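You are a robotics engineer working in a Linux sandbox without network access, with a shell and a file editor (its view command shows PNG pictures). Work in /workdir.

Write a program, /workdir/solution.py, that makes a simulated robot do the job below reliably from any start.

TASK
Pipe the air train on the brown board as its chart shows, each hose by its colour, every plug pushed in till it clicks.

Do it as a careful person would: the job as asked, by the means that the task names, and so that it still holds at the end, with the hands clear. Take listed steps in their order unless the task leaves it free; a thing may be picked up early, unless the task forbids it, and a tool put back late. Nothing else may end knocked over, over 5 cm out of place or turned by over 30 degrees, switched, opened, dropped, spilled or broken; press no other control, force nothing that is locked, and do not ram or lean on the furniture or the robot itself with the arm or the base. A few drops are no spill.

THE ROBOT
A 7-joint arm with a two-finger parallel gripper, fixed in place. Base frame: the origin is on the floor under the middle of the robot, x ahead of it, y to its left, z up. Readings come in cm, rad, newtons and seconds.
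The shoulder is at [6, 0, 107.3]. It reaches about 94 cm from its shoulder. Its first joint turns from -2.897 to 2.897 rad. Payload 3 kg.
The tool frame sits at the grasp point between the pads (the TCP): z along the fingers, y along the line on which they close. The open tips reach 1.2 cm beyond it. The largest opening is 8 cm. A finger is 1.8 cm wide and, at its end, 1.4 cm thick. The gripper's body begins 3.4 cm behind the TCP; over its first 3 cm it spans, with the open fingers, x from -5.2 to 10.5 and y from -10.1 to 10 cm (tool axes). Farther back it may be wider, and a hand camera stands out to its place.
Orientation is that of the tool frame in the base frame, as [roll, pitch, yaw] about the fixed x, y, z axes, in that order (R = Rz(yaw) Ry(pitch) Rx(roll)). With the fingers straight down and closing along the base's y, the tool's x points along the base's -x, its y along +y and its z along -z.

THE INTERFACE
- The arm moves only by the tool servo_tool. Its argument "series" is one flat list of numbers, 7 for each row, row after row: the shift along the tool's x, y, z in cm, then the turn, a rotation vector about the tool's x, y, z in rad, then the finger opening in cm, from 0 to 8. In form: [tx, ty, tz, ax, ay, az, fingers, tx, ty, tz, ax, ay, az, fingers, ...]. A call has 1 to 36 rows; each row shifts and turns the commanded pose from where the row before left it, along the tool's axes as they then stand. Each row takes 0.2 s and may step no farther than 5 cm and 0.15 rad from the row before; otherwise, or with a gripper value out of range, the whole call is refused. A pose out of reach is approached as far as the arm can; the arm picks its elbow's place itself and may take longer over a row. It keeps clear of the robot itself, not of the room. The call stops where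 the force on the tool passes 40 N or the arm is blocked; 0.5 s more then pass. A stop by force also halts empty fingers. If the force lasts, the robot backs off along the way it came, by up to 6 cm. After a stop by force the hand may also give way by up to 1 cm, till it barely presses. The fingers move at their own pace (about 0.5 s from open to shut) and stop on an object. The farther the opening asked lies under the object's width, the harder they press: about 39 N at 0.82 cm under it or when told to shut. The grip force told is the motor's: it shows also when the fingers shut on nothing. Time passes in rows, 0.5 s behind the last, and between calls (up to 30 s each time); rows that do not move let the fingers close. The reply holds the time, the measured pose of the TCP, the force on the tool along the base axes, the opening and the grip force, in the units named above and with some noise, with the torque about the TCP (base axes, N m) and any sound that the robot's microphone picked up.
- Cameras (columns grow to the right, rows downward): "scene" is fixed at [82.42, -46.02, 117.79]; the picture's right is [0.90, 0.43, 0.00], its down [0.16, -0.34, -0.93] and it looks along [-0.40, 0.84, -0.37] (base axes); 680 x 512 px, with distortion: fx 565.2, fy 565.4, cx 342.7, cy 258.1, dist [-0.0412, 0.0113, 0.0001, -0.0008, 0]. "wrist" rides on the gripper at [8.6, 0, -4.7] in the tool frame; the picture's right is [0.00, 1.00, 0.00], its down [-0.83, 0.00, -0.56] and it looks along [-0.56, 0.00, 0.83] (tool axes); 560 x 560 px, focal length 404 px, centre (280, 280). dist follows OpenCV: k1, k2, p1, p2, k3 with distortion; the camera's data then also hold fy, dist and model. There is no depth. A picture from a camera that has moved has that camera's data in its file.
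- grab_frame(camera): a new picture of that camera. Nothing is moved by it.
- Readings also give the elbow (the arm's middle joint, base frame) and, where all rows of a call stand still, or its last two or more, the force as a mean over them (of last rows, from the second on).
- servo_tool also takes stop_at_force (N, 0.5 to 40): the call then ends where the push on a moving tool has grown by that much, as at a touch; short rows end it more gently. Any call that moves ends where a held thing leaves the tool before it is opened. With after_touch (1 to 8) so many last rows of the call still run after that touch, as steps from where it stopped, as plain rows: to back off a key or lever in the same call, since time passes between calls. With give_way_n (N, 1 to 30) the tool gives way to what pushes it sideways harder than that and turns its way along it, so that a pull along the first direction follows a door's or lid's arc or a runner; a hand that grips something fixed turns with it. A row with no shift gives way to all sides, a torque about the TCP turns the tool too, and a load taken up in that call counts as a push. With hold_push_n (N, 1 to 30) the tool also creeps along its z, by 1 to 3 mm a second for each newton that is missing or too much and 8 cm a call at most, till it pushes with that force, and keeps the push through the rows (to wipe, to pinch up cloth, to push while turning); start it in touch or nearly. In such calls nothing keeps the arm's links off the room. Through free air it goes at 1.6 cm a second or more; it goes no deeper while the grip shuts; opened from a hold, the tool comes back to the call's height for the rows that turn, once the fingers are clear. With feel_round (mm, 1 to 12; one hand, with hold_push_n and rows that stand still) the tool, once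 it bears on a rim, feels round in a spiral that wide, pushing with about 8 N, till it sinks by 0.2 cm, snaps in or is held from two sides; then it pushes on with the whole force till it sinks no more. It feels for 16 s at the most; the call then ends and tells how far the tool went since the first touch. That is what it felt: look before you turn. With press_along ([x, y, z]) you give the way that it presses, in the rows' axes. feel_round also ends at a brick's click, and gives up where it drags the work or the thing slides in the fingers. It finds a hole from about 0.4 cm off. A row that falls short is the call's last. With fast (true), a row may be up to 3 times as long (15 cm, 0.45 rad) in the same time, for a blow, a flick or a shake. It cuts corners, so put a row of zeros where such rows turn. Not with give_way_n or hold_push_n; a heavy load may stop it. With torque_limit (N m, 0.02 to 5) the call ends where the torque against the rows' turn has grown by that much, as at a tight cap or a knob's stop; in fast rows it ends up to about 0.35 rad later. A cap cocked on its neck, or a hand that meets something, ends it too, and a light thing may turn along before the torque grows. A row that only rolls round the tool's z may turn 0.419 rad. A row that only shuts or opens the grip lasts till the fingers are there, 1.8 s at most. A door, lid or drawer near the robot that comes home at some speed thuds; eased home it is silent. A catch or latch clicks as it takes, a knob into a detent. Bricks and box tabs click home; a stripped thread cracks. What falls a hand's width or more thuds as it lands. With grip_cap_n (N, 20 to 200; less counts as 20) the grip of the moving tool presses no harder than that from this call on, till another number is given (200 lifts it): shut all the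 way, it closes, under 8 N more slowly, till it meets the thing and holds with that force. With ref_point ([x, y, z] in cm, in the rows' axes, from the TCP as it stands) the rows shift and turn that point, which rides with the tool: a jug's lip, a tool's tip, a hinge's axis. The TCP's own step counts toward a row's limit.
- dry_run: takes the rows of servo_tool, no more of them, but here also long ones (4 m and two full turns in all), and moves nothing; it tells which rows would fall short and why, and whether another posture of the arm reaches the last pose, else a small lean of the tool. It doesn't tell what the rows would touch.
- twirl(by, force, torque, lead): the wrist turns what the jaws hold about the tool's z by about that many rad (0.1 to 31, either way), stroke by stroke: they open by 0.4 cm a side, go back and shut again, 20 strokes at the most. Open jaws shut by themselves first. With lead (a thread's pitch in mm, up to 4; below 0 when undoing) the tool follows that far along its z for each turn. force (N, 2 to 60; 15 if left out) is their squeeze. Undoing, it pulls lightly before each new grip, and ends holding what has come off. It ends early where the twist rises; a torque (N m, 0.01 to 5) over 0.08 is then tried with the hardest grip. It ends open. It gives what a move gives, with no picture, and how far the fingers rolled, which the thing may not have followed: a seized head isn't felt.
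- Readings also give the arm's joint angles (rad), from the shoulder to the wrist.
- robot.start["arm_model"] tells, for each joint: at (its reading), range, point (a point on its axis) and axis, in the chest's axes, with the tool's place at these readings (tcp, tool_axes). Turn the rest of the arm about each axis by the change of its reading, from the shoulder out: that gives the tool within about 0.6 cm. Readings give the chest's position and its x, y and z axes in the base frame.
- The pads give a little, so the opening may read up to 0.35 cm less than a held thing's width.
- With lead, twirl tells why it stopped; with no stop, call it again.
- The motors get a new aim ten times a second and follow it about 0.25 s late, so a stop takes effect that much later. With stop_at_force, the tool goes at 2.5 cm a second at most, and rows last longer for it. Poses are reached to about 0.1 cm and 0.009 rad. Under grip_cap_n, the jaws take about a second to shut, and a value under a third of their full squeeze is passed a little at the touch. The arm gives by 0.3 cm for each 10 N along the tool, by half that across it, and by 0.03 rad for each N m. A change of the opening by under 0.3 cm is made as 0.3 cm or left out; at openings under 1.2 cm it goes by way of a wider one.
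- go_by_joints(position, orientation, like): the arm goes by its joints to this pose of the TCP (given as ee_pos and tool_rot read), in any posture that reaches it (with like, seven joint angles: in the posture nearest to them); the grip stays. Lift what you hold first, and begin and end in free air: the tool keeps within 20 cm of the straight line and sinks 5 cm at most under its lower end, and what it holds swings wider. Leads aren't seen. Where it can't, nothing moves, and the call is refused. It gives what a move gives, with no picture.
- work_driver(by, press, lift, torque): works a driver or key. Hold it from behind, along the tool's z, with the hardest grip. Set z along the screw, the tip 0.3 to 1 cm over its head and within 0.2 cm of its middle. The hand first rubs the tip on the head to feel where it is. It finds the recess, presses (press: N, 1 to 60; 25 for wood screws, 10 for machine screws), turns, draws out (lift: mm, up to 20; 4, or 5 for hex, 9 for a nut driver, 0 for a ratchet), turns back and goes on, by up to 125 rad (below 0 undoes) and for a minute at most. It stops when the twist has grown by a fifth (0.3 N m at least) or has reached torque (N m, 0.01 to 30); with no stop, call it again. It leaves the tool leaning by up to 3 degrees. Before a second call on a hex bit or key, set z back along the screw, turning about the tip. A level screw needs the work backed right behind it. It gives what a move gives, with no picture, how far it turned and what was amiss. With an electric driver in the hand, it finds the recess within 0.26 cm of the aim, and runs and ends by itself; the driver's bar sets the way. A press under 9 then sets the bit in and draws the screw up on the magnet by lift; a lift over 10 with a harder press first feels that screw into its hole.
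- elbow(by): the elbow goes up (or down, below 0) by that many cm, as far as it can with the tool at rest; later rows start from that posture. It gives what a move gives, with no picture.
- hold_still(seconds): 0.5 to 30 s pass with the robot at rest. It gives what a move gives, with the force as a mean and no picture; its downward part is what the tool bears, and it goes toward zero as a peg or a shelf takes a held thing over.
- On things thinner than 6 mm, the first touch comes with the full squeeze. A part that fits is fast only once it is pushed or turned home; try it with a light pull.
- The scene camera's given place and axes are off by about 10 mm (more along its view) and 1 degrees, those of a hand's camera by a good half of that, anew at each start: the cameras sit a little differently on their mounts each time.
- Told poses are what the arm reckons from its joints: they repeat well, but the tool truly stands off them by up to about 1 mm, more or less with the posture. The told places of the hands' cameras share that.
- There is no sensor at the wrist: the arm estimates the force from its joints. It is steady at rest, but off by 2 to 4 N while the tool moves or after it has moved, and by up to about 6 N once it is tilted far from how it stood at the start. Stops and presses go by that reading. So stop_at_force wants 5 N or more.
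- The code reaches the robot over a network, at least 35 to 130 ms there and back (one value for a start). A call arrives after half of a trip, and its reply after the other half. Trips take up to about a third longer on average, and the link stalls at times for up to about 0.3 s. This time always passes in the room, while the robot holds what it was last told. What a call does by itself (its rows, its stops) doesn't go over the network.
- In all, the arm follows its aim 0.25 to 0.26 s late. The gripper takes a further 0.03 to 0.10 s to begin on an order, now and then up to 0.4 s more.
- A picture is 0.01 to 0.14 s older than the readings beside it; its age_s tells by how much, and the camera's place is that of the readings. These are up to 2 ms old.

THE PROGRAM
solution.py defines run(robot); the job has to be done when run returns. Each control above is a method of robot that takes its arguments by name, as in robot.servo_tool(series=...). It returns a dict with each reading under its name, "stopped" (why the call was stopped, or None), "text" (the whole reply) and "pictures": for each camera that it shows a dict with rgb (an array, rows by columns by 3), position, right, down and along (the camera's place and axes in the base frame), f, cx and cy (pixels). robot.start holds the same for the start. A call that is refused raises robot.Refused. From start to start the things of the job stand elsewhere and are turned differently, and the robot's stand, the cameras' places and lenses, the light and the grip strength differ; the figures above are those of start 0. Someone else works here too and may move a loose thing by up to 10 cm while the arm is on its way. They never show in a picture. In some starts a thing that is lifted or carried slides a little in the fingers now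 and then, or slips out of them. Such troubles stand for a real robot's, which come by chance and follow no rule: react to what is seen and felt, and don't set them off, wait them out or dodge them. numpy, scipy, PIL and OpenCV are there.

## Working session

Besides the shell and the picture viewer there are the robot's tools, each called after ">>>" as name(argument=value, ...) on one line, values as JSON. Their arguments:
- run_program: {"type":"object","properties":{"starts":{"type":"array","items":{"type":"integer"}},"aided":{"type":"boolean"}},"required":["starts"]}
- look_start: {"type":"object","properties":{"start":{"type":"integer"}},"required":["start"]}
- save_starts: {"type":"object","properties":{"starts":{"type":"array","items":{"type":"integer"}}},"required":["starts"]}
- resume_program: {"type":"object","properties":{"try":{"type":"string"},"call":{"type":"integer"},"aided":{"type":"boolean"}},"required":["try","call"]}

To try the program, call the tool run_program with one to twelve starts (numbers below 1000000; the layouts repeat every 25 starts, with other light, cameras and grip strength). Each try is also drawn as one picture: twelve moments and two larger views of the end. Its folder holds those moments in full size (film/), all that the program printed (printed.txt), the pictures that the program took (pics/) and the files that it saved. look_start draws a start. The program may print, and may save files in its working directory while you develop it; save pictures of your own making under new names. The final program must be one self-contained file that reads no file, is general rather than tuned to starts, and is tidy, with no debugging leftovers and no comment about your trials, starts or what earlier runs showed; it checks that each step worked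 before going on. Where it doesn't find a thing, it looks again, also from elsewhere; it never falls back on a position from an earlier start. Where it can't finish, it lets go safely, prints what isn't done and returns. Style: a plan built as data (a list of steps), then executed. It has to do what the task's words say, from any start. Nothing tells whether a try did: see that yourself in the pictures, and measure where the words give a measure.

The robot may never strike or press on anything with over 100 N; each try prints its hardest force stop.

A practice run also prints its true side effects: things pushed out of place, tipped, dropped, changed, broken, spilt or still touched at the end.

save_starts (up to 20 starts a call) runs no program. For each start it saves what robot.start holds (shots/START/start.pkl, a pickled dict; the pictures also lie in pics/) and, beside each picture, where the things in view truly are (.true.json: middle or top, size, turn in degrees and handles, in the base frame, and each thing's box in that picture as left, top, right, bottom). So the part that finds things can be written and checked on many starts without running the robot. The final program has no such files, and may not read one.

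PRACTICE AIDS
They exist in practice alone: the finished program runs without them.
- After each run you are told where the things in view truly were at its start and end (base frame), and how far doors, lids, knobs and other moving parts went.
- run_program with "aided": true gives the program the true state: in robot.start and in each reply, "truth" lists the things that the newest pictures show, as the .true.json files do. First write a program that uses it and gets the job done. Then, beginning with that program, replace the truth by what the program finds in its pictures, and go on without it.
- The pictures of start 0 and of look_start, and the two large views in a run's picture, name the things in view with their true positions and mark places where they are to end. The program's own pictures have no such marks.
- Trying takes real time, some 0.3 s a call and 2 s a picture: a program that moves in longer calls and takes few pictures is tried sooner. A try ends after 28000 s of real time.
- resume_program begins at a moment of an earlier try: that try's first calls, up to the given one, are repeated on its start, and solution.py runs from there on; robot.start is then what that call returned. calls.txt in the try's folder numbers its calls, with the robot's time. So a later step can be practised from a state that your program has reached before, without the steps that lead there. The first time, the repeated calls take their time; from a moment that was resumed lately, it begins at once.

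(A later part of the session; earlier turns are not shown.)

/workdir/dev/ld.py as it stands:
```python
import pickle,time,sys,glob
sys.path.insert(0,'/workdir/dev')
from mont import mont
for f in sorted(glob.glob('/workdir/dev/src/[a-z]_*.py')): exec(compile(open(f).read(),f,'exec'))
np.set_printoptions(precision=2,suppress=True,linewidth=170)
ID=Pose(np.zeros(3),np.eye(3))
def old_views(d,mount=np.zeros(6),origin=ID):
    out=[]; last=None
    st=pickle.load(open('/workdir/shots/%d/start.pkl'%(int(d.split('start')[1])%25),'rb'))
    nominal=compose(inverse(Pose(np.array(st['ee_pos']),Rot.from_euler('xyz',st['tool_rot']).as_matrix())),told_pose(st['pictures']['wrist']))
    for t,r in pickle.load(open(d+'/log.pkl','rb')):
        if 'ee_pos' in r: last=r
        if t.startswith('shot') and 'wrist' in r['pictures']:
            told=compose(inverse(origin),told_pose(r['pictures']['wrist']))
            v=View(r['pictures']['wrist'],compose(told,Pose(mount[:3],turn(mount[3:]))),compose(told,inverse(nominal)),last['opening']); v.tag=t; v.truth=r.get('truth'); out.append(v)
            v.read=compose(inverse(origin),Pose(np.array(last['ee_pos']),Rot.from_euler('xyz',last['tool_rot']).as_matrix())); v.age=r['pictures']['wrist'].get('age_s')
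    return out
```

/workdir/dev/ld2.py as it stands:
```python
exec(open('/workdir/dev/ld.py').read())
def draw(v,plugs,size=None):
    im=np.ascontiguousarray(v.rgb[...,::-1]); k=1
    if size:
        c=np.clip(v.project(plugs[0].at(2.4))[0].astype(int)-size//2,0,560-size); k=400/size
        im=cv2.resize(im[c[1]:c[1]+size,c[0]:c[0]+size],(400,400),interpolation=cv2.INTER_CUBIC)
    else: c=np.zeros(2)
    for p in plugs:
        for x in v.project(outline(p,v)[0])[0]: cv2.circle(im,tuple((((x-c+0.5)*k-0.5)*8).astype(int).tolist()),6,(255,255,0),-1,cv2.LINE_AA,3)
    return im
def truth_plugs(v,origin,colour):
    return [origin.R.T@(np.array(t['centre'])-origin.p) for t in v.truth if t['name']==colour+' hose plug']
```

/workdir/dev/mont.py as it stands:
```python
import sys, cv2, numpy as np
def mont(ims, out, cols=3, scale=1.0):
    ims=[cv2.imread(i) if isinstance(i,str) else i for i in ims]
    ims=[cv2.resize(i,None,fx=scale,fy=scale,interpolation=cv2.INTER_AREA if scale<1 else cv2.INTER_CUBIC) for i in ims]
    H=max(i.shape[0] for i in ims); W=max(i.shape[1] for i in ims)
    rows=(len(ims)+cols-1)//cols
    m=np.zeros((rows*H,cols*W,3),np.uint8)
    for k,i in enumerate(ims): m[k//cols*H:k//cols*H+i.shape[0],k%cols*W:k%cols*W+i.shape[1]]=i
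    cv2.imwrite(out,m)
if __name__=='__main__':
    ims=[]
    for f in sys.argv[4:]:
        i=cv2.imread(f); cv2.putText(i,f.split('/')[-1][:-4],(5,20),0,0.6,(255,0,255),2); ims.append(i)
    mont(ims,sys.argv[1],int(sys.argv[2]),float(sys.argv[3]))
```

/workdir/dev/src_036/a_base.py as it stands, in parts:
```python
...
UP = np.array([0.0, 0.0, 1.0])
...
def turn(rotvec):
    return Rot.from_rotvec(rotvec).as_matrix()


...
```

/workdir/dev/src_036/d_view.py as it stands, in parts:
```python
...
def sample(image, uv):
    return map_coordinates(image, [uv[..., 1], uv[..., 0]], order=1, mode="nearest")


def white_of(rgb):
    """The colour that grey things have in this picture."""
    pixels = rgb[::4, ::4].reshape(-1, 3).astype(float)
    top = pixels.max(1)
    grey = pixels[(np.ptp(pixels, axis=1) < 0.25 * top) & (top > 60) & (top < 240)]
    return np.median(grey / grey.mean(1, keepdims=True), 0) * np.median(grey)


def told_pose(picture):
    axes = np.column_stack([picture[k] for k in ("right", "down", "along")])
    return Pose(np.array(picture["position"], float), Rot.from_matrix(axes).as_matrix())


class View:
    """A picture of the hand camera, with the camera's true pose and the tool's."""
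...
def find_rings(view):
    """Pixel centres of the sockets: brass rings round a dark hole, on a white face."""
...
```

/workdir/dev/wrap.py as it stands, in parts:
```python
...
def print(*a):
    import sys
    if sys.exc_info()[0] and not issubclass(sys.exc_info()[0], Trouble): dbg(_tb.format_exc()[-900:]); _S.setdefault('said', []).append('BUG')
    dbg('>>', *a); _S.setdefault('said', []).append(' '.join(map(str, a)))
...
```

```bash
cd /workdir && cat dev/src/h_job*.py
```

```text
# ---------------------------------------------------------------- what is known of the job, and looking

# What the chart shows. The black hose's other end is fixed to the pump.
CHART = {"red": ("FLOW OUT", "FOAM IN"), "yellow": ("FOAM OUT", "TRAP IN"), "green": ("TRAP OUT", "METER IN"),
         "blue": ("DRYER OUT", "FLOW IN"), "black": ("DRYER IN",)}

# Views as (turned left, sloping down) in degrees, the best first.
FROM_ABOVE = [(0, 68), (-35, 58), (35, 58), (20, 80), (-20, 80), (60, 60), (-60, 60), (0, 50), (-25, 42), (25, 42)]
FROM_FRONT = [(0, 25), (-28, 25), (28, 25), (-14, 40), (14, 40), (0, 50), (-40, 40), (40, 40)]
STATIONS = [np.array([s, d, 0.0]) for s, d in [(-22, -9), (5, -11), (30, -11), (55, -4)]]


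def seat(socket):
    return Plug(SOCKETS[socket] - PIN_END * UP, -UP)


def balls_of(ends):
    return np.vstack([np.zeros((0, 4))] + [end.balls for end in ends])


class Watcher:
    """Finds the board and the hoses, and keeps track of which plugs are in."""

    def __init__(self, robot):
        self.arm = Arm(robot)
        self.seated = set()
        self.ends = {colour: [] for colour in CHART}
        self.hanging = dict.fromkeys(CHART)
        self.under = set()

    def free_sockets(self, colour):
        return [socket for socket in CHART[colour] if socket not in self.seated]

    def other_balls(self, colour):
        return balls_of(end for other, ends in self.ends.items() if other != colour for end in ends)

    def anchor(self, colour):
        """Where one end of the hose is fast, or None."""
        fast = [SOCKETS[socket] for socket in CHART[colour] if socket in self.seated]
        return PUMP_OUTLET if colour == "black" else fast[0] if fast else None

    def obstacles(self, but=()):
        """The workplace with the plugs that stand in it."""
        standing = [(s - r, s + r, -r, r, z, z + height) for s, _, z in map(SOCKETS.get, self.seated - set(but))
                    for r, height in [(0.8, 2.4), (0.45, 3.4), (0.2, 4.4)]]
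        return np.vstack([SOLIDS, *standing])

    def look_from(self, pose):
        """A view from that pose, or None where the hand has no room or the arm can't get there."""
        arm = self.arm
        if gap(placed(hand_points(8.0), *pose), np.vstack([arm.solids, *arm.arch_boxes()])).min() > 1.5:
            with suppress(NoWay):
                arm.travel(pose)
                return arm.view()
        return None

    def look_round(self, target, angles, distance, count=3):
        self.arm.grip(8.0)
        views = []
        for yaw, slope in np.radians(angles):
            direction = np.cos(slope) * heading(yaw) - np.sin(slope) * UP
            poses = (look_pose(target, direction, distance * scale, -heading(yaw)) for scale in (1, 1.25, 0.85))
            views += islice(filter(None, map(self.look_from, poses)), 1)
            if len(views) == count:
                break
        return views

    def find_board(self):
        """Finds the row of sockets, and from it the board's frame."""
        arm = self.arm
        arm.work_in(SAME)
        scene, shoulder = told_pose(arm.robot.start["pictures"]["scene"]), arm.kinematics.shoulder
        aim = scene.p + scene.R[:, 2] * (TABLE + 6 - scene.p[2]) / scene.R[2, 2]
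        bearing = np.arctan2(*(aim - shoulder)[1::-1])
        for reach, swing in product((57, 45, 68), (0, -0.4, 0.4, -0.8, 0.8, -1.3, 1.3, -1.8, 1.8)):
            out = heading(bearing + swing - np.pi / 2)
            view = self.look_from(look_pose(np.r_[shoulder[:2], TABLE + 10] + reach * out, 0.35 * out - UP, 38, -out))
            if board := view and guess_board(view, shoulder):
                return arm.work_in(board)
        raise Trouble("the board's sockets are not to be seen")

    def measure_board(self):
        """Refines the board's frame, and finds how the hand camera sits on its mount."""
        arm, views = self.arm, []
        arm.mount = SAME
        for s, yaw, slope, distance in [(18, 0, 75, 36), (6, -50, 62, 26), (12, 60, 75, 31), (30, 50, 62, 26),
                                        (24, -60, 75, 31), (28, 0, 42, 24), (18, 0, 50, 32), (7, 0, 42, 24)]:
            views += self.look_round(np.array([s, 0, 10.0]), [(yaw, slope)], distance)
        arm.mount, correction = calibrate(views)
        arm.work_in(compose(arm.origin, correction))

    def sight(self, colour, views, box, plugless=False):
        """Notes the hose's loose ends if the views show a plug in the box; with plugless, else any stretch of it."""
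        ends = find_ends(views, colour, box, self.obstacles(), len(self.free_sockets(colour)))
        if plugless and not ends and len(line := find_line(views, colour, box)) > 12:
            anchor = self.anchor(colour)
            backward = anchor is not None and np.linalg.norm(line[[0, -1], :2] - anchor[:2], axis=1).argmax()
            ends = [End(None, line[::-1] if backward else line)]
        self.ends[colour] = ends or self.ends[colour]
        return ends

    def find_hoses(self):
        """Notes where each hose lies, and which lies under which."""
        self.arm.arches["black"] = PUMP_OUTLET + [[-1, 0, 3], [-3, 0, 4]]
        views = [view for station in STATIONS for view in self.look_round(station, FROM_ABOVE, 38, 2)]
        found = [colour for colour in CHART if self.sight(colour, views, (*TABLE_TOP[:3], 22, 0.3, 2.4), True)]
        hidden = {(a, b): hidden_by(views, b, self.ends[a]) for a, b in permutations(found, 2) if b != "black"}
        self.under = {(a, b) for a, b in hidden if hidden[a, b] > hidden.get((b, a), 9) + 0.3}

    def order(self):
        """The colours as listed, but a hose that lies on another before that one."""
        left, order = list(CHART), []
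        while left:
            order.append(min(left, key=lambda colour: any((colour, other) in self.under for other in left)))
            left.remove(order[-1])
        return order

    def locate(self, colour):
        """Looks for the hose's loose ends, first where they were, then everywhere. Returns the views."""
        anchor = self.anchor(colour)
        if self.hanging[colour] is not None:
            expected, _, z = self.hanging[colour]
            opposite, z = anchor[0] + np.copysign(HANG_ASIDE, anchor[0] - expected), max(z, 3) + 2
            for s, z, distance, reach in [(expected, z, 27, 9), (opposite, z, 27, 9), (anchor[0], 14, 38, 22)]:
                views = self.look_round(np.array([s, -3.5, z]), FROM_FRONT, distance)
                self.confirm(colour, views)
                if self.sight(colour, views, (s - reach, s + reach, -13, 3, 0.3, z + 12)):
                    return views
        targets = [self.middle(colour)] if self.ends[colour] else [] if anchor is None else [anchor]
        targets += sorted(STATIONS, key=lambda station: np.linalg.norm(station - (targets + STATIONS)[0]))
        for target in targets:
            for _ in range(3):
                views = self.look_round(target, FROM_ABOVE, 33)
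                box = (target[0] - 24, target[0] + 24, TABLE_TOP[2] - 2, target[1] + 22, 0.3, 16)
                ends = self.sight(colour, views, box, True)
                if not ends or np.linalg.norm(self.middle(colour) - target) < (9 if ends[0].plug else 3):
                    break
                target = self.middle(colour)
            if ends:
                for other in CHART:
                    near = np.linalg.norm(balls_of(self.ends[other])[:, :3] - target, axis=1) < 16
                    if other != colour and near.any():
                        self.sight(other, views, (*box[:5], 2.7))
                return views
        raise Trouble(f"the {colour} hose is not to be seen")

    def middle(self, colour):
        """The middle of the loose part of a hose, as last seen."""
        points = balls_of(End(plug, line[:16] if plug else line) for plug, line in self.ends[colour])[:, :3]
        return np.clip((points.min(0) + points.max(0)) / 2, (TABLE_TOP[0], TABLE_TOP[2], 0), (TABLE_TOP[1], 15, 10))

    def stands(self, colour, socket, views):
        """Whether the views show a plug of that colour home in the socket; None if they don't show the place."""
        views = [view for view in views if view.sight(seat(socket).at(np.array([1.8, 4.5])))[2].all()]
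        if len(views) < 2:
            return None
        risen = fit_plug(views, colour, seat(socket)).tip[2] - seat(socket).tip[2]
        return misfit(views, colour, seat(socket).at(np.linspace(2.0, 3.8, 4))).mean() < 0.3 and risen < 0.45

    def confirm(self, colour, views):
        """Checks that the hose's plugs which have clicked still stand in their sockets."""
        for socket in self.seated & set(CHART[colour]):
            if self.stands(colour, socket, views) not in (None, True):
                self.note_out(colour, socket)
                raise Trouble(f"the {colour} plug doesn't stand in {socket}")

    def note_in(self, colour, socket, hanging):
        """Notes a seated plug, and where the hose's other one hangs if that is still loose."""
        other = self.anchor(colour) if hanging is None else hanging
        self.seated.add(socket)
        self.ends[colour], self.hanging[colour] = [], hanging
        self.arm.arches[colour] = arch(SOCKETS[socket] + 3.4 * UP, other + 3 * UP)

    def note_out(self, colour, socket):
        self.seated.discard(socket)
        self.ends[colour], self.hanging[colour] = [End(None, SOCKETS[socket][None])], None
        if self.anchor(colour) is None:
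            self.arm.arches.pop(colour, None)
```

```bash
cd /workdir && python - <<'E'
import cv2, glob, numpy as np
fs=sorted(glob.glob('runs/036_start206/pics/*_wrist.png'))
print(fs)
ims=[cv2.resize(cv2.imread(f),(400,400)) for f in fs]
while len(ims)%4: ims.append(np.zeros_like(ims[0]))
cv2.imwrite('tmp/m206.png',np.vstack([np.hstack(ims[i:i+4]) for i in range(0,len(ims),4)]))
E
cat runs/036_start206/pics/003_wrist.json; cat dev/rp.py | head -60; ls tmp | head -200
```

```text
['runs/036_start206/pics/000_wrist.png', 'runs/036_start206/pics/003_wrist.png', 'runs/036_start206/pics/007_wrist.png', 'runs/036_start206/pics/011_wrist.png', 'runs/036_start206/pics/016_wrist.png', 'runs/036_start206/pics/022_wrist.png', 'runs/036_start206/pics/028_wrist.png', 'runs/036_start206/pics/037_wrist.png', 'runs/036_start206/pics/110_wrist.png', 'runs/036_start206/pics/114_wrist.png', 'runs/036_start206/pics/117_wrist.png', 'runs/036_start206/pics/122_wrist.png', 'runs/036_start206/pics/128_wrist.png', 'runs/036_start206/pics/134_wrist.png', 'runs/036_start206/pics/141_wrist.png']
{"position": [44.77, 21.59, 119.92], "right": [-0.483, 0.8756, -0.0027], "down": [0.8255, 0.4564, 0.3319], "along": [0.2918, 0.1581, -0.9434], "f": 403.9, "cx": 280.0, "cy": 280.0, "age_s": 0.038}# replay helper: R=Run('runs/016_start0'); R.view(k); job,seen=R.job(event_index)
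exec(open('/workdir/dev/ld2.py').read())
import os
class FakeRobot:
    class Refused(Exception): pass
    def __init__(s,start): s.start=start
class Run:
    def __init__(s,d):
        if not d.startswith('/'): d='/workdir/runs/'+d.replace('runs/','')
        s.d=d; s.log=pickle.load(open(d+'/log.pkl','rb')); s.files=sorted([f for f in glob.glob(d+'/pics/*_wrist.png') if not os.path.basename(f).startswith('000')],key=lambda f:int(os.path.basename(f).split('_')[0]))
        s.start=s.log.get('start') or pickle.load(open('/workdir/shots/%d/start.pkl'%(int(d.split('start')[1])%25),'rb'))
    def view(s,k):
        x=s.log['views'][k]; v=View(dict(rgb=cv2.imread(s.files[k])[...,::-1].copy(),f=x['f'],cx=280.,cy=280.),Pose(*x['camera']),Pose(*x['tool']),x['opening']); v.index=k; v.truth=x['truth']; v.origin=Pose(*x['origin']); return v
    def sights(s): return [e for e in s.log['events'] if e[0]=='sight']
    def mk(s,st):
        j=Job(FakeRobot(s.start)); j.arm.work_in(Pose(*st['origin'])); j.seated=set(st['seated']); j.hanging.update(st['hanging']); j.awkward.update(st.get('awkward2',{})); j.tried.update(st.get('tried',{})); j.arm.arches={'black':PUMP_OUTLET+[[-1,0,3],[-3,0,4]],**st['arches']}; j.under=st['under']
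        j.ends={c:[End(p and Plug(*p),l) for p,l in es] for c,es in st['ends'].items()}
        j.arm.mount=Pose(*st['mount']); j.arm.reading=dict(s.start,**st['reading']); j.arm.opening=st['opening']
        return j
    def located(s,v0):
        "job as after the locate whose first view is v0"
        e=[e for e in s.log['events'] if e[0]=='located' and e[2] and e[2][0]==v0][0]
        return s.mk(e[3]),e[1],[s.view(k) for k in e[2]]
    def sighted(s,v0):
        e=[e for e in s.sights() if e[2] and e[2][0]==v0][0]
        return s.mk(e[4]),e[1],[s.view(k) for k in e[2]],e[3]
    def mont(s,ks,out='/workdir/tmp/m.png',cols=4,scale=0.6): mont([s.files[k] for k in ks],out,cols,scale)

class SimRobot:
    "kinematic stand-in: joints follow orders"
    class Refused(Exception): pass
    def __init__(s,start,q,verbose=True):
        s.start=start; s.k=Kinematics(start,SAME); s.q=np.array(q,float); s.w=8.; s.verbose=verbose; s.moves=[]
        p,R,_,_=s.k.forward(s.q); s.pose=Pose(p[0],R[0])
    def ik(s,pose):
        for _ in range(15):
            e,J=s.k._miss(s.q[None],pose.p,pose.R); w=np.array([1,1,1,30,30,30.]); e,J=e[0,:6]*w,J[0,:6]*w[:,None]
            s.q=np.clip(s.q-np.linalg.solve(J.T@J+np.eye(7),J.T@e),s.k.low,s.k.high)
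        s.pose=pose
    def reply(s): return {'ee_pos':s.pose.p,'tool_rot':Rot.from_matrix(s.pose.R).as_euler('xyz'),'joint angles':s.q.copy(),'opening':s.w,'stopped':None,'text':''}
    def go_by_joints(s,position,orientation,like):
        s.moves.append((s.q.copy(),np.array(like)))
        s.q=np.array(like); s.ik(Pose(np.array(position),Rot.from_euler('xyz',orientation).as_matrix()))
        if s.verbose: print('   go',s.q.round(2),np.round(position,1))
        return s.reply()
    def servo_tool(s,series,**k):
        for r in np.reshape(series,(-1,7)): s.ik(compose(s.pose,Pose(r[:3],turn(r[3:6])))); s.w=max(r[6],1.38)
        return s.reply()
    def hold_still(s,seconds): return s.reply()
def simulate(j,start,verbose=True):
    j.arm.robot=SimRobot(start,j.arm.joints,verbose); j.arm.reading=j.arm.robot.reply(); return j.arm.robot
a0.txt
a1.py
a1.txt
a10.py
a2.py
a3.py
a4.py
a5.py
a6.py
a7.py
a8.py
a9.py
b1.py
b2.py
b3.py
cal0.pkl
cals.pkl
cals2.pkl
ds.pkl
ds.py
e1.py
e2.py
e29.py
e3.py
e30.py
e31.py
e4.py
e5.py
e6.py
ed.py
g1.py
g2.py
h1.py
h2.py
h3.py
i1.py
i2.py
i3.py
i4.py
i5.py
i6.py
ih.py
ins.pkl
j1.py
layouts.pkl
lint.py
m.png
m2.png
m206.png
o0.npy
o0.txt
o1.npy
o1.txt
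o2.txt
ov.py
q1.py
q2.py
q3.py
r1.py
r2.py
ref.pkl
s1.py
s2.py
s3.py
s4.py
s5.py
s6.py
sc0.png
sc1.png
sc2.png
sc3.png
t1.py
t10.py
t2.py
t3.py
t4.py
t5.py
t6.py
t7.py
t8.py
t9.py
trace.py
v1.py
v2.py
v3.py
v5.py
w.png
why.py
x1.py
x_lift.py
```

View /workdir/tmp/m206.png

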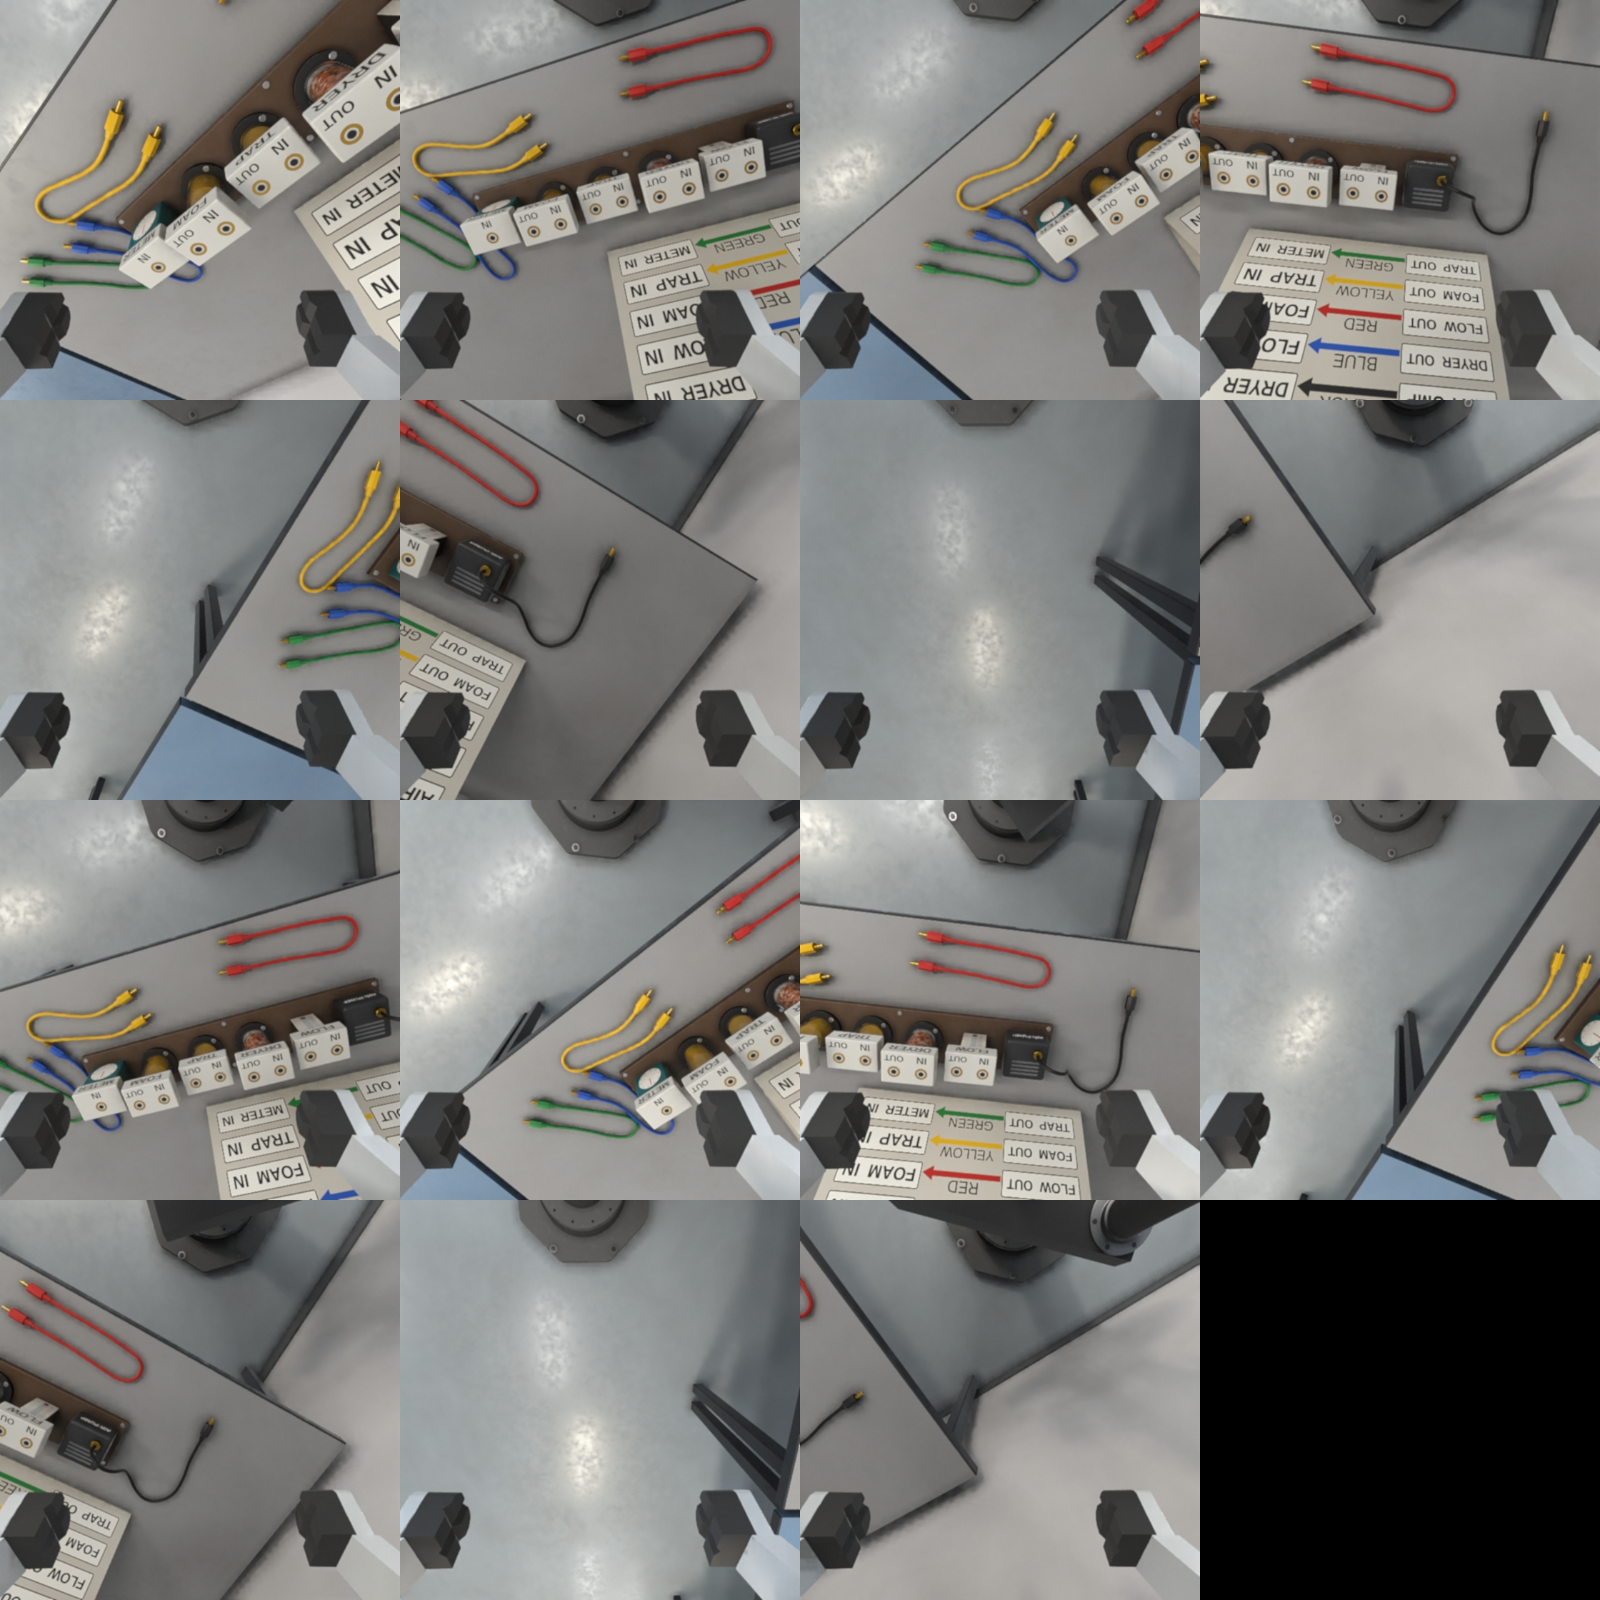

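View /workdir/runs/036_start206/pics/003_wrist.png

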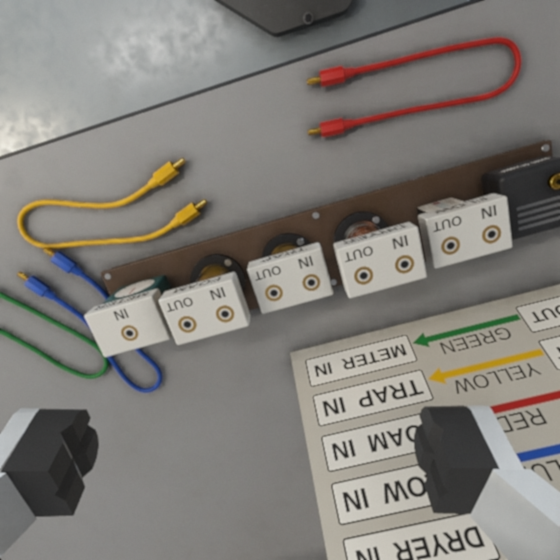

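```bash
cd /workdir && cat dev/ld2.py; cat > tmp/k1.py <<'E'
exec(open('/workdir/dev/ld2.py').read())
import json
def load(f):
    j=json.load(open(f.replace('.png','.json'))); j['rgb']=cv2.imread(f)[...,::-1].copy()
    t=told_pose(j); return View(j,t,t,8)
for n in ['003','011','110','117']:
    view=load(f'/workdir/runs/036_start206/pics/{n}_wrist.png')
    image = view.balanced
    warmth = (image[..., 0] - image[..., 2]) / (image[..., 0] + image[..., 2] + 0.14)
    mask = ((warmth > 0.16) & (image.mean(2) > 0.28)).astype(np.uint8)
    print(n,len(find_rings(view)),white_of(view.rgb))
    if n=='003':
        a=cv2.resize(view.rgb[200:360,100:520,::-1],None,fx=3,fy=3,interpolation=cv2.INTER_NEAREST)
        b=cv2.resize(np.dstack([mask[200:360,100:520]*255]*3),None,fx=3,fy=3,interpolation=cv2.INTER_NEAREST)
        cv2.imwrite('/workdir/tmp/m.png',np.vstack([a,b]))
    outlines, family = cv2.findContours(mask, cv2.RETR_CCOMP, cv2.CHAIN_APPROX_NONE)
    angles, radii = np.linspace(0, 2 * np.pi, 48, endpoint=False), np.linspace(0, 1.5, 61)
    blue, centres = np.ascontiguousarray(image[..., 2]), []
    for outline, (_, _, child, parent) in zip(outlines, family[0] if outlines else []):
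        if parent >= 0 or child < 0 or not 20 < len(outline) < 300:
            continue
        centre, (a, b), slant = cv2.fitEllipse(outline)
        spokes = np.c_[a / 2 * np.cos(angles), b / 2 * np.sin(angles)] @ turn(UP * np.radians(slant))[:2, :2].T
        light = sample(blue, centre + spokes[:, None] * radii[:, None])
        white, brass = np.median(light[:, 54:58]), np.median(light[:, 33:37])
        print(np.round(centre),round(a,1),round(b,1),'fill',round(cv2.contourArea(outline) / (np.pi * a * b / 4),2),'white',white.round(2),'brass',brass.round(2),'hole',np.median(light[:, :8]).round(2))
E
python tmp/k1.py
```

```text
exec(open('/workdir/dev/ld.py').read())
def draw(v,plugs,size=None):
    im=np.ascontiguousarray(v.rgb[...,::-1]); k=1
    if size:
        c=np.clip(v.project(plugs[0].at(2.4))[0].astype(int)-size//2,0,560-size); k=400/size
        im=cv2.resize(im[c[1]:c[1]+size,c[0]:c[0]+size],(400,400),interpolation=cv2.INTER_CUBIC)
    else: c=np.zeros(2)
    for p in plugs:
        for x in v.project(outline(p,v)[0])[0]: cv2.circle(im,tuple((((x-c+0.5)*k-0.5)*8).astype(int).tolist()),6,(255,255,0),-1,cv2.LINE_AA,3)
    return im
def truth_plugs(v,origin,colour):
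    return [origin.R.T@(np.array(t['centre'])-origin.p) for t in v.truth if t['name']==colour+' hose plug']
003 4 [134.64 132.72 128.95]
[225. 313.] 13.8 15.6 fill 0.99 white 1.31 brass 0.82 hole 0.34
[363. 275.] 14.7 16.8 fill 0.99 white 1.31 brass 0.75 hole 0.3
[117. 279.] 13.6 22.9 fill 0.76 white 0.45 brass 0.41 hole 0.4
[404. 264.] 14.7 17.1 fill 0.99 white 1.29 brass 0.75 hole 0.29
[491. 234.] 14.2 17.9 fill 0.99 white 1.29 brass 0.71 hole 0.29
011 5 [132.72 130.71 126.93]
[214. 270.] 14.4 15.6 fill 0.99 white 1.31 brass 0.81 hole 0.34
[159. 269.] 15.0 17.5 fill 0.99 white 1.41 brass 0.78 hole 0.35
[116. 265.] 14.5 18.0 fill 0.99 white 1.43 brass 0.8 hole 0.35
[ 74. 253.] 13.8 17.2 fill 0.99 white 1.39 brass 0.82 hole 0.37
[ 33. 249.] 13.9 17.7 fill 0.99 white 1.38 brass 0.8 hole 0.37
[339. 220.] 7.8 23.8 fill 0.85 white 0.32 brass 0.3 hole 0.29
[285. 213.] 5.4 8.1 fill 0.62 white 0.37 brass 0.37 hole 0.36
[117. 203.] 30.4 74.1 fill 0.6 white 0.48 brass 0.4 hole 0.45
[ 47. 194.] 27.6 31.8 fill 0.91 white 0.5 brass 0.46 hole 0.46
110 0 [138.14 136.95 133.4 ]
[357. 337.] 19.5 35.4 fill 0.91 white 0.37 brass 0.42 hole 0.53
117 0 [140.17 138.84 135.43]
```

View /workdir/tmp/m.png

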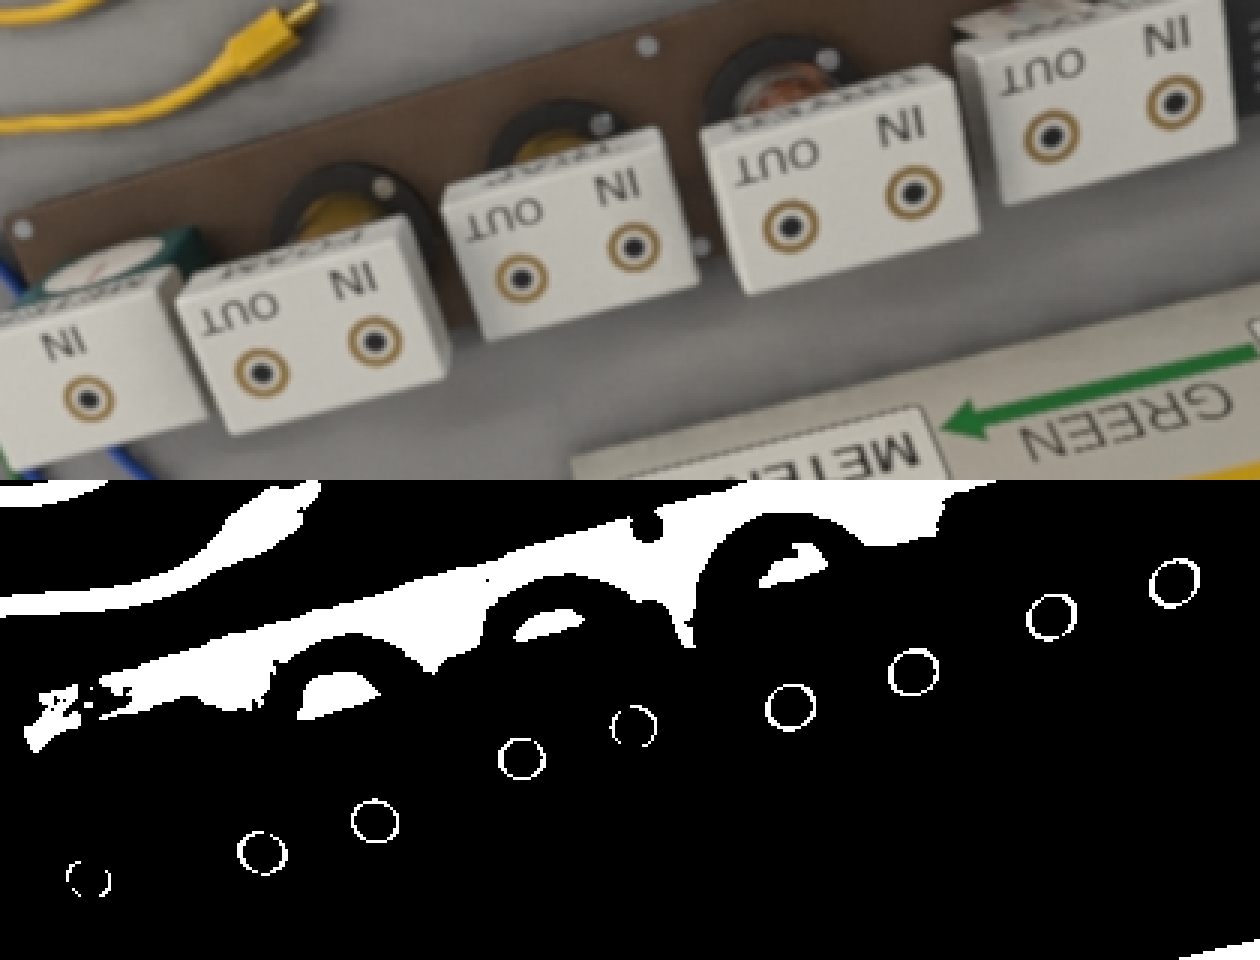

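```bash
cd /workdir && cat dev/ld.py; cat tmp/g1.py; ls runs | wc -l; ls runs | tr '\n' ' '; ls shots | tr '\n' ' '; du -sh runs; df -h . | tail -1
```

```text
import pickle,time,sys,glob
sys.path.insert(0,'/workdir/dev')
from mont import mont
for f in sorted(glob.glob('/workdir/dev/src/[a-z]_*.py')): exec(compile(open(f).read(),f,'exec'))
np.set_printoptions(precision=2,suppress=True,linewidth=170)
ID=Pose(np.zeros(3),np.eye(3))
def old_views(d,mount=np.zeros(6),origin=ID):
    out=[]; last=None
    st=pickle.load(open('/workdir/shots/%d/start.pkl'%(int(d.split('start')[1])%25),'rb'))
    nominal=compose(inverse(Pose(np.array(st['ee_pos']),Rot.from_euler('xyz',st['tool_rot']).as_matrix())),told_pose(st['pictures']['wrist']))
    for t,r in pickle.load(open(d+'/log.pkl','rb')):
        if 'ee_pos' in r: last=r
        if t.startswith('shot') and 'wrist' in r['pictures']:
            told=compose(inverse(origin),told_pose(r['pictures']['wrist']))
            v=View(r['pictures']['wrist'],compose(told,Pose(mount[:3],turn(mount[3:]))),compose(told,inverse(nominal)),last['opening']); v.tag=t; v.truth=r.get('truth'); out.append(v)
            v.read=compose(inverse(origin),Pose(np.array(last['ee_pos']),Rot.from_euler('xyz',last['tool_rot']).as_matrix())); v.age=r['pictures']['wrist'].get('age_s')
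    return out
# perception under changed exposure: python tmp/g1.py GREY run...
exec(open('/workdir/dev/rp.py').read())
import sys,time
np.set_printoptions(precision=1,suppress=True,linewidth=200)
target=float(sys.argv[1]); rng=np.random.default_rng(0)
for run in sys.argv[2:]:
    R=Run(run); grey=np.median([white_of(R.view(k).rgb).mean() for k in range(9,17)]); g=target/grey if target else 1
    def view(k):
        v=R.view(k); v.rgb=np.clip(v.rgb*g+(rng.normal(0,2,v.rgb.shape) if g<1 else 0),0,255).astype(np.uint8); return v
    # board
    vs=[view(k) for k in range(1,9)]
    try: m,c=calibrate(vs); out='rings %s corr %.2f'%([len(find_rings(v)) for v in vs],np.linalg.norm(c.p)) if 0 else 'rings %s'%[len(find_rings(v)) for v in vs]
    except Exception as e: out='calib '+str(e)
    res=[]
    seen=set()
    for e in R.sights():
        if not e[2] or e[2][0] in seen or len(e[2])>4: continue
        loc=[x for x in R.log['events'] if x[0]=='located' and x[2]==e[2] and x[1]==e[1]]
        first=e[1]=='yellow' and run.endswith('24')
        if not loc and not first: continue
        seen.add(e[2][0]); j=R.mk(e[4]); vs=[view(k) for k in e[2]]
        ends=find_ends(vs,e[1],e[3],j.obstacles(),len(j.free_sockets(e[1])))
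        tr=sum([truth_plugs(v,v.origin,e[1]) for v in vs],[])
        errs=[min([np.linalg.norm(x.plug.at(2.4)-t) for t in tr],default=9) for x in ends]
        ok=len(ends)==len(j.free_sockets(e[1])) and max(errs)<0.4
        res.append('.' if ok else ' %s v%d %s '%(e[1],e[2][0],np.array(errs)))
        if len(res)>=13: break
    H=[]
    for e in R.log['events']:
        if e[0]=='held' and len(H)<24:
            v0,v=R.view(e[2]),view(e[2]); ex=Plug(*e[3]).moved(v.tool)
            (a,sa),(b,sb)=fit_held(v0,ex),fit_held(v,ex); l=likeness([v],e[1],*b)[0]
            H.append((np.linalg.norm(a.tip-b.tip),sb,l))
    H=np.array(H)
    print(run,'g %.2f'%g,out,''.join(res),'| held shift max %.2f sharp min %.0f like min %.2f'%(H[:,0].max(),H[:,1].min(),H[:,2].min()),flush=True)
117
002_start1 004_start0 005_start0 006_start0 007_start0 008_start0 008_start1 008_start2 008_start3 009_start10 009_start12 009_start13 009_start14 009_start4 009_start6 009_start8 010_start0 011_start0 012_start0 013_start0 014_start0 015_start0 016_start0 017_start0 018_start0 018_start2 018_start3 019_start2 020_start0 020_start2 020_start3 020_start5 021_start2 022_start1 022_start10 022_start4 022_start6 023_start12 024_start11 024_start13 024_start14 024_start7 024_start8 024_start9 025_start9 026_start0 026_start14 026_start2 026_start3 026_start4 026_start8 027_start10 027_start11 027_start12 027_start26 027_start30 027_start31 027_start32 027_start34 027_start38 028_start25 028_start27 028_start28 028_start29 028_start33 028_start35 028_start36 028_start37 028_start39 028_start51 028_start56 028_start57 029_start50 029_start54 029_start55 029_start58 029_start60 029_start62 030_start102 030_start104 030_start106 030_start107 030_start108 030_start110 030_start111 030_start114 031_start15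 031_start16 031_start17 031_start18 031_start19 031_start20 031_start21 031_start22 031_start23 031_start24 032_start21 032_start22 032_start24 035_start22 035_start24 035_start46 035_start47 035_start49 035_start72 036_start200 036_start201 036_start202 036_start203 036_start204 036_start205 036_start206 036_start207 036_start208 036_start221 036_start222 036_start224 0 1 10 1000 1001 1002 1003 1004 1005 1006 1007 1008 1009 1010 1011 1012 1013 1014 1015 1016 1017 1018 1019 1020 1021 1022 1023 1024 11 12 13 14 2 3 4 5 6 7 8 9 5.6G	runs
/dev/vda        252G  7.1G   75G   9% /
```

```bash
cd /workdir && cat dev/src/j_work*.py
```

```text
# ---------------------------------------------------------------- handling

# Tilts of a plug that sticks in its socket, in degrees: about the jaws' line and across it.
ROCKING = [(3, 0), (-3, 0), (0, 2.5), (0, -2.5)]
REST = np.zeros(6)


class Job(Planner):
    """Takes the plugs and seats them. Its way_back holds the poses by which the held hose can be put down."""

    def __init__(self, robot):
        super().__init__(robot)
        self.holding, self.way_back, self.checked = None, (), set()

    def reach_for(self, grasp, postures):
        """Brings the open hand before a grasp, in the first of the postures that the arm can get into."""
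        self.arm.grip(grasp.opening)
        for posture in postures:
            with suppress(NoWay):
                return self.arm.travel(grasp.before, postures=[posture])
        self.missed.append(grasp)
        raise NoWay("the arm can't get to the hose")

    def close_on(self, colour, grasp, least, most):
        """Moves in and shuts the fingers on something of about that width."""
        arm = self.arm
        self.missed.append(grasp)
        self.checked.clear()
        arm.line([Pose(grasp.pose.p - 1.5 * grasp.approach, grasp.pose.R)], stop_at_force=12)
        arm.line([grasp.pose], step=0.3, stop_at_force=12)
        if np.linalg.norm(arm.pose.p - grasp.pose.p) > 0.45:
            raise Trouble("the open hand stopped short of its grasp")
        arm.grip(0.0)
        if not least < arm.width < most:
            raise Trouble(f"the fingers closed to {arm.width:.2f} cm")
        self.holding, self.missed = colour, []

    def let_go(self, opening, way):
        """Opens the fingers and draws the hand back."""
        self.arm.grip(opening)
        self.holding, self.way_back = None, ()
        self.arm.line([Pose(self.arm.pose.p - 6 * way, self.arm.pose.R)], step=1.0)

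    def move_hose(self, colour):
        """Brings a hose whose plugs can't be grasped slantwise to a better place."""
        arm, (handle, grasp, postures, way) = self.arm, self.choose_move(colour)
        self.tried[colour].append(handle.point)
        self.reach_for(grasp, postures)
        if misfit([arm.view()], colour, handle.point - np.outer([0, 1.5], handle.axis)).min() > 0.6:
            raise Trouble(f"the {colour} hose is no longer where it was")
        self.close_on(colour, grasp, 0.25, 2 * handle.radius + 0.4)
        self.way_back = (way[0], grasp.pose)
        arm.line(way[:1], step=1.0)
        arm.travel(way[-2], [way[1:-2]], hose=colour)
        arm.line([raised(way[-1], 0.1)], step=0.5, stop_at_force=10)
        self.ends[colour] = [end.moved(compose(way[-1], inverse(grasp.pose))) for end in self.ends[colour]]
        self.let_go(grasp.opening, unit(way[-1].R[:, 2] - UP * (way[-1].p[2] < 3)))

    def prepare(self, colour):
        """Finds a plug of the hose to take, and moves the hose if need be. Returns the pick and the views."""
        for _ in range(4):
            views = self.locate(colour)
            if pick := self.choose_pick(colour):
                return pick, views
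            if not self.seated & set(CHART[colour]):
                self.move_hose(colour)
            elif pick := self.choose_reseat(colour):
                return pick, views
        raise Trouble(f"no plug of the {colour} hose can be grasped")

    def in_hand(self, colour, expected, wary=True):
        """Looks at the held plug, and gives it in the tool's axes. If wary, a blur or a slight turn isn't believed."""
        view = self.arm.view()
        plug, sharp = fit_held(view, expected.moved(view.tool))
        held = plug.moved(inverse(view.tool))
        if likeness([view], colour, *plug) < 0.55 or not 2.85 < held.tip @ held.axis < 4.5:
            raise Trouble(f"the {colour} plug doesn't sit right in the fingers")
        if wary and sharp < 28:
            return expected
        turned = held.axis - expected.axis
        return Plug(held.tip, unit(expected.axis + turned * (ramp(np.linalg.norm(turned), 0.06, 0.04) if wary else 1)))

    def take(self, colour, pick, views):
        """Takes the plug and holds it upright before its socket. Returns how it is held."""
        arm, grasp, plug = self.arm, pick.grasp, skewed(pick.plug, pick.grasp.way, pick.skew)
        self.reach_for(grasp, pick.postures)
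        if not pick.out_of:
            if not (seen := last_look(views, arm.view(), colour, pick.plug)):
                raise Trouble(f"the {colour} plug is no longer where it was")
            plug, slant = skewed(seen, grasp.way, pick.skew), np.arcsin(plug.axis @ grasp.pose.R[:, 2])
            grasp = plug_grasp(plug, grasp.way, slant, grasp.opening)
        self.close_on(colour, grasp, 1.2, 1.7)
        tip, axis = plug.moved(inverse(arm.pose))
        held = Plug(tip * [1, 0, 1], unit(axis * [1, 0, 1]))
        goal = upright(held, pick.yaw, SOCKETS[pick.socket] + WAITING)
        ways = carry_ways(grasp, plug, goal, pick.out_of)
        if pick.out_of:
            self.note_out(colour, pick.out_of)
            down = plug_grasp(self.resting_places(colour, pick.hang[0])[0], -UP).pose
            self.way_back = (ways[0][-2], raised(down, 14), raised(down, 3), down)
        else:
            self.in_hand(colour, held)
            self.way_back = (*ways[0][-3::-1], raised(grasp.pose, 0.3))
        arm.line(ways[0][:1], step=0.5 if pick.out_of else 1.0)
        arm.travel(goal, [way[1:-1] for way in ways], load=[held.tip], hose=colour)
        return self.in_hand(colour, held)

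    def press(self, rows, force, **options):
        """Presses the held plug down through the rows; true once it has clicked."""
        arm = self.arm
        arm.servo(rows, hold_push_n=force, press_along=(-UP @ arm.pose.R).tolist(), **options)
        if arm.width < 1.1:
            raise Trouble(f"the {self.holding} plug left the fingers")
        return "snap" in arm.sounds

    def try_socket(self, held, socket, yaw, wide):
        """Sets the pin on the hole, feels for that within wide (mm) if need be, and pushes. True if it clicks."""
        arm, face = self.arm, SOCKETS[socket]

        def entered():
            return held.moved(arm.pose).tip[2] < face[2] - 0.3

        for _ in range(2):
            arm.line([upright(held, yaw, face + 0.3 * UP)], step=0.5)
        arm.sounds = ""
        arm.line([upright(held, yaw, face - 0.7 * UP)], step=0.12, stop_at_force=8)
        clicked = not entered() and self.press([REST] * 4, 13)
        if not clicked and not entered():
            clicked = self.press([REST] * 4, 12, feel_round=wide)
            arm.line([upright(held, yaw, held.moved(arm.pose).tip)])
        if clicked or not entered():
            return clicked
        clicked, tilt = self.press([REST] * 6, 24), np.zeros(3)
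        for pitch, roll in ROCKING:
            rock = np.radians(pitch * np.array([0, 1, 0]) + roll * np.cross(held.axis, [0, 1, 0])) - tilt
            count, tilt = int(np.ceil(np.linalg.norm(rock) / 0.012)), tilt + rock
            rows = [np.r_[0, 0, 0, rock / count]] * count + [REST] * 2
            clicked = clicked or self.press(rows, 27, ref_point=held.at(0.6).tolist())
        return clicked

    def push_home(self, colour, held, socket, yaw):
        """Brings the pin over the hole and pushes till the plug clicks; where it doesn't, lifts it and looks again."""
        arm, face = self.arm, SOCKETS[socket]
        if not arm.line([upright(held, yaw, face + shift) for shift in ([0, -4, 1.5], [0, 0, 1.2])], step=1.0):
            raise Trouble(f"the way to {socket} was blocked ({arm.reading['stopped']})")
        for attempt, wide in enumerate((4, 4, 7, 9)):
            held = self.in_hand(colour, held, wary=not attempt)
            if self.try_socket(held, socket, yaw, wide):
                return
            arm.line([upright(held, yaw, held.moved(arm.pose).tip), upright(held, yaw, face + 1.4 * UP)], step=0.4)
        raise Trouble(f"the {colour} plug doesn't click in {socket}")

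    def plug_in(self, colour):
        """Takes one plug of the hose and seats it."""
        pick, views = self.prepare(colour)
        socket, yaw = pick.socket, pick.yaw
        self.push_home(colour, self.take(colour, pick, views), socket, yaw)
        self.note_in(colour, socket, None if pick.hang is None else hanging_place(socket, yaw, pick.hang))
        self.let_go(2.1, heading(yaw) - 0.4 * UP)
        print(f"{colour} plug clicked into {socket}")

    def pipe(self, colour):
        for _ in range(5):
            if self.free_sockets(colour):
                self.plug_in(colour)
        if self.free_sockets(colour):
            raise Trouble("its second plug stays out of the hand's reach")

    def inspect(self, colour):
        """Seats any plug of the hose that is out, and looks at both unless nothing was handled since the last look."""
        self.pipe(colour)
        if colour not in self.checked:
            middle = np.mean([SOCKETS[socket] for socket in CHART[colour]], axis=0)
            self.confirm(colour, self.look_round(middle + 2 * UP, FROM_FRONT, 30))
            self.checked.add(colour)

    def put_back(self):
        """Puts down what the hand holds, if anything, and clears the hand."""
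        arm = self.arm
        if self.way_back and arm.width > 0.25:
            with suppress(Trouble):
                if 9 < arm.pose.p[2] < 19 and gap(arm.pose.p * [1, 1, 0], BOARD) < 0.1:
                    arm.line([Pose(arm.pose.p + shift, arm.pose.R) for shift in ([0, 0, 2.5], [0, -9, 3])], step=0.7)
                arm.travel(self.way_back[-2], [self.way_back[:-2]], hose=self.holding)
            arrived = np.linalg.norm(arm.pose.p - self.way_back[-2].p) < 2
            down = self.way_back[-1] if arrived else Pose(np.r_[arm.pose.p[:2], 3], arm.pose.R)
            arm.line([down], step=0.7, stop_at_force=10)
        if arm.opening < 8:
            self.let_go(min(8.0, max(arm.opening, arm.width + 1.2)), arm.pose.R[:, 2])

    def park(self):
        self.arm.grip(8.0)
        self.arm.travel(Pose(np.array([18, -22, 34.0]), frame(-UP, -heading(0))))


# ---------------------------------------------------------------- the plan

Step = namedtuple("Step", "name action arguments tries")


def execute(job, plan):
    """Runs the steps in order, each till it works or its tries are used up. Returns those that never worked."""
    failed = []
    for step in plan:
        for _ in range(step.tries):
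            try:
                step.action(job, *step.arguments)
                break
            except Exception as trouble:
                print(f"{step.name}: {trouble}")
                job.put_back()
        else:
            failed.append(step)
    return failed


def run(robot):
    job = Job(robot)
    survey = [Step("find the board", Job.find_board, (), 2),
              Step("measure the board", Job.measure_board, (), 2),
              Step("find the hoses", Job.find_hoses, (), 2)]
    if not any(execute(job, [step]) for step in survey):
        order = job.order()
        execute(job, [*(Step(f"pipe the {colour} hose", Job.pipe, (colour,), 7) for colour in order),
                      *(Step(f"check the {colour} hose", Job.inspect, (colour,), 3) for colour in order * 2),
                      Step("draw the hand clear", Job.park, (), 2)])
    missing = [f"{colour} in {socket}" for colour in CHART for socket in job.free_sockets(colour)]
    print("not done: " + ", ".join(missing) if missing else "all nine plugs are in")
```

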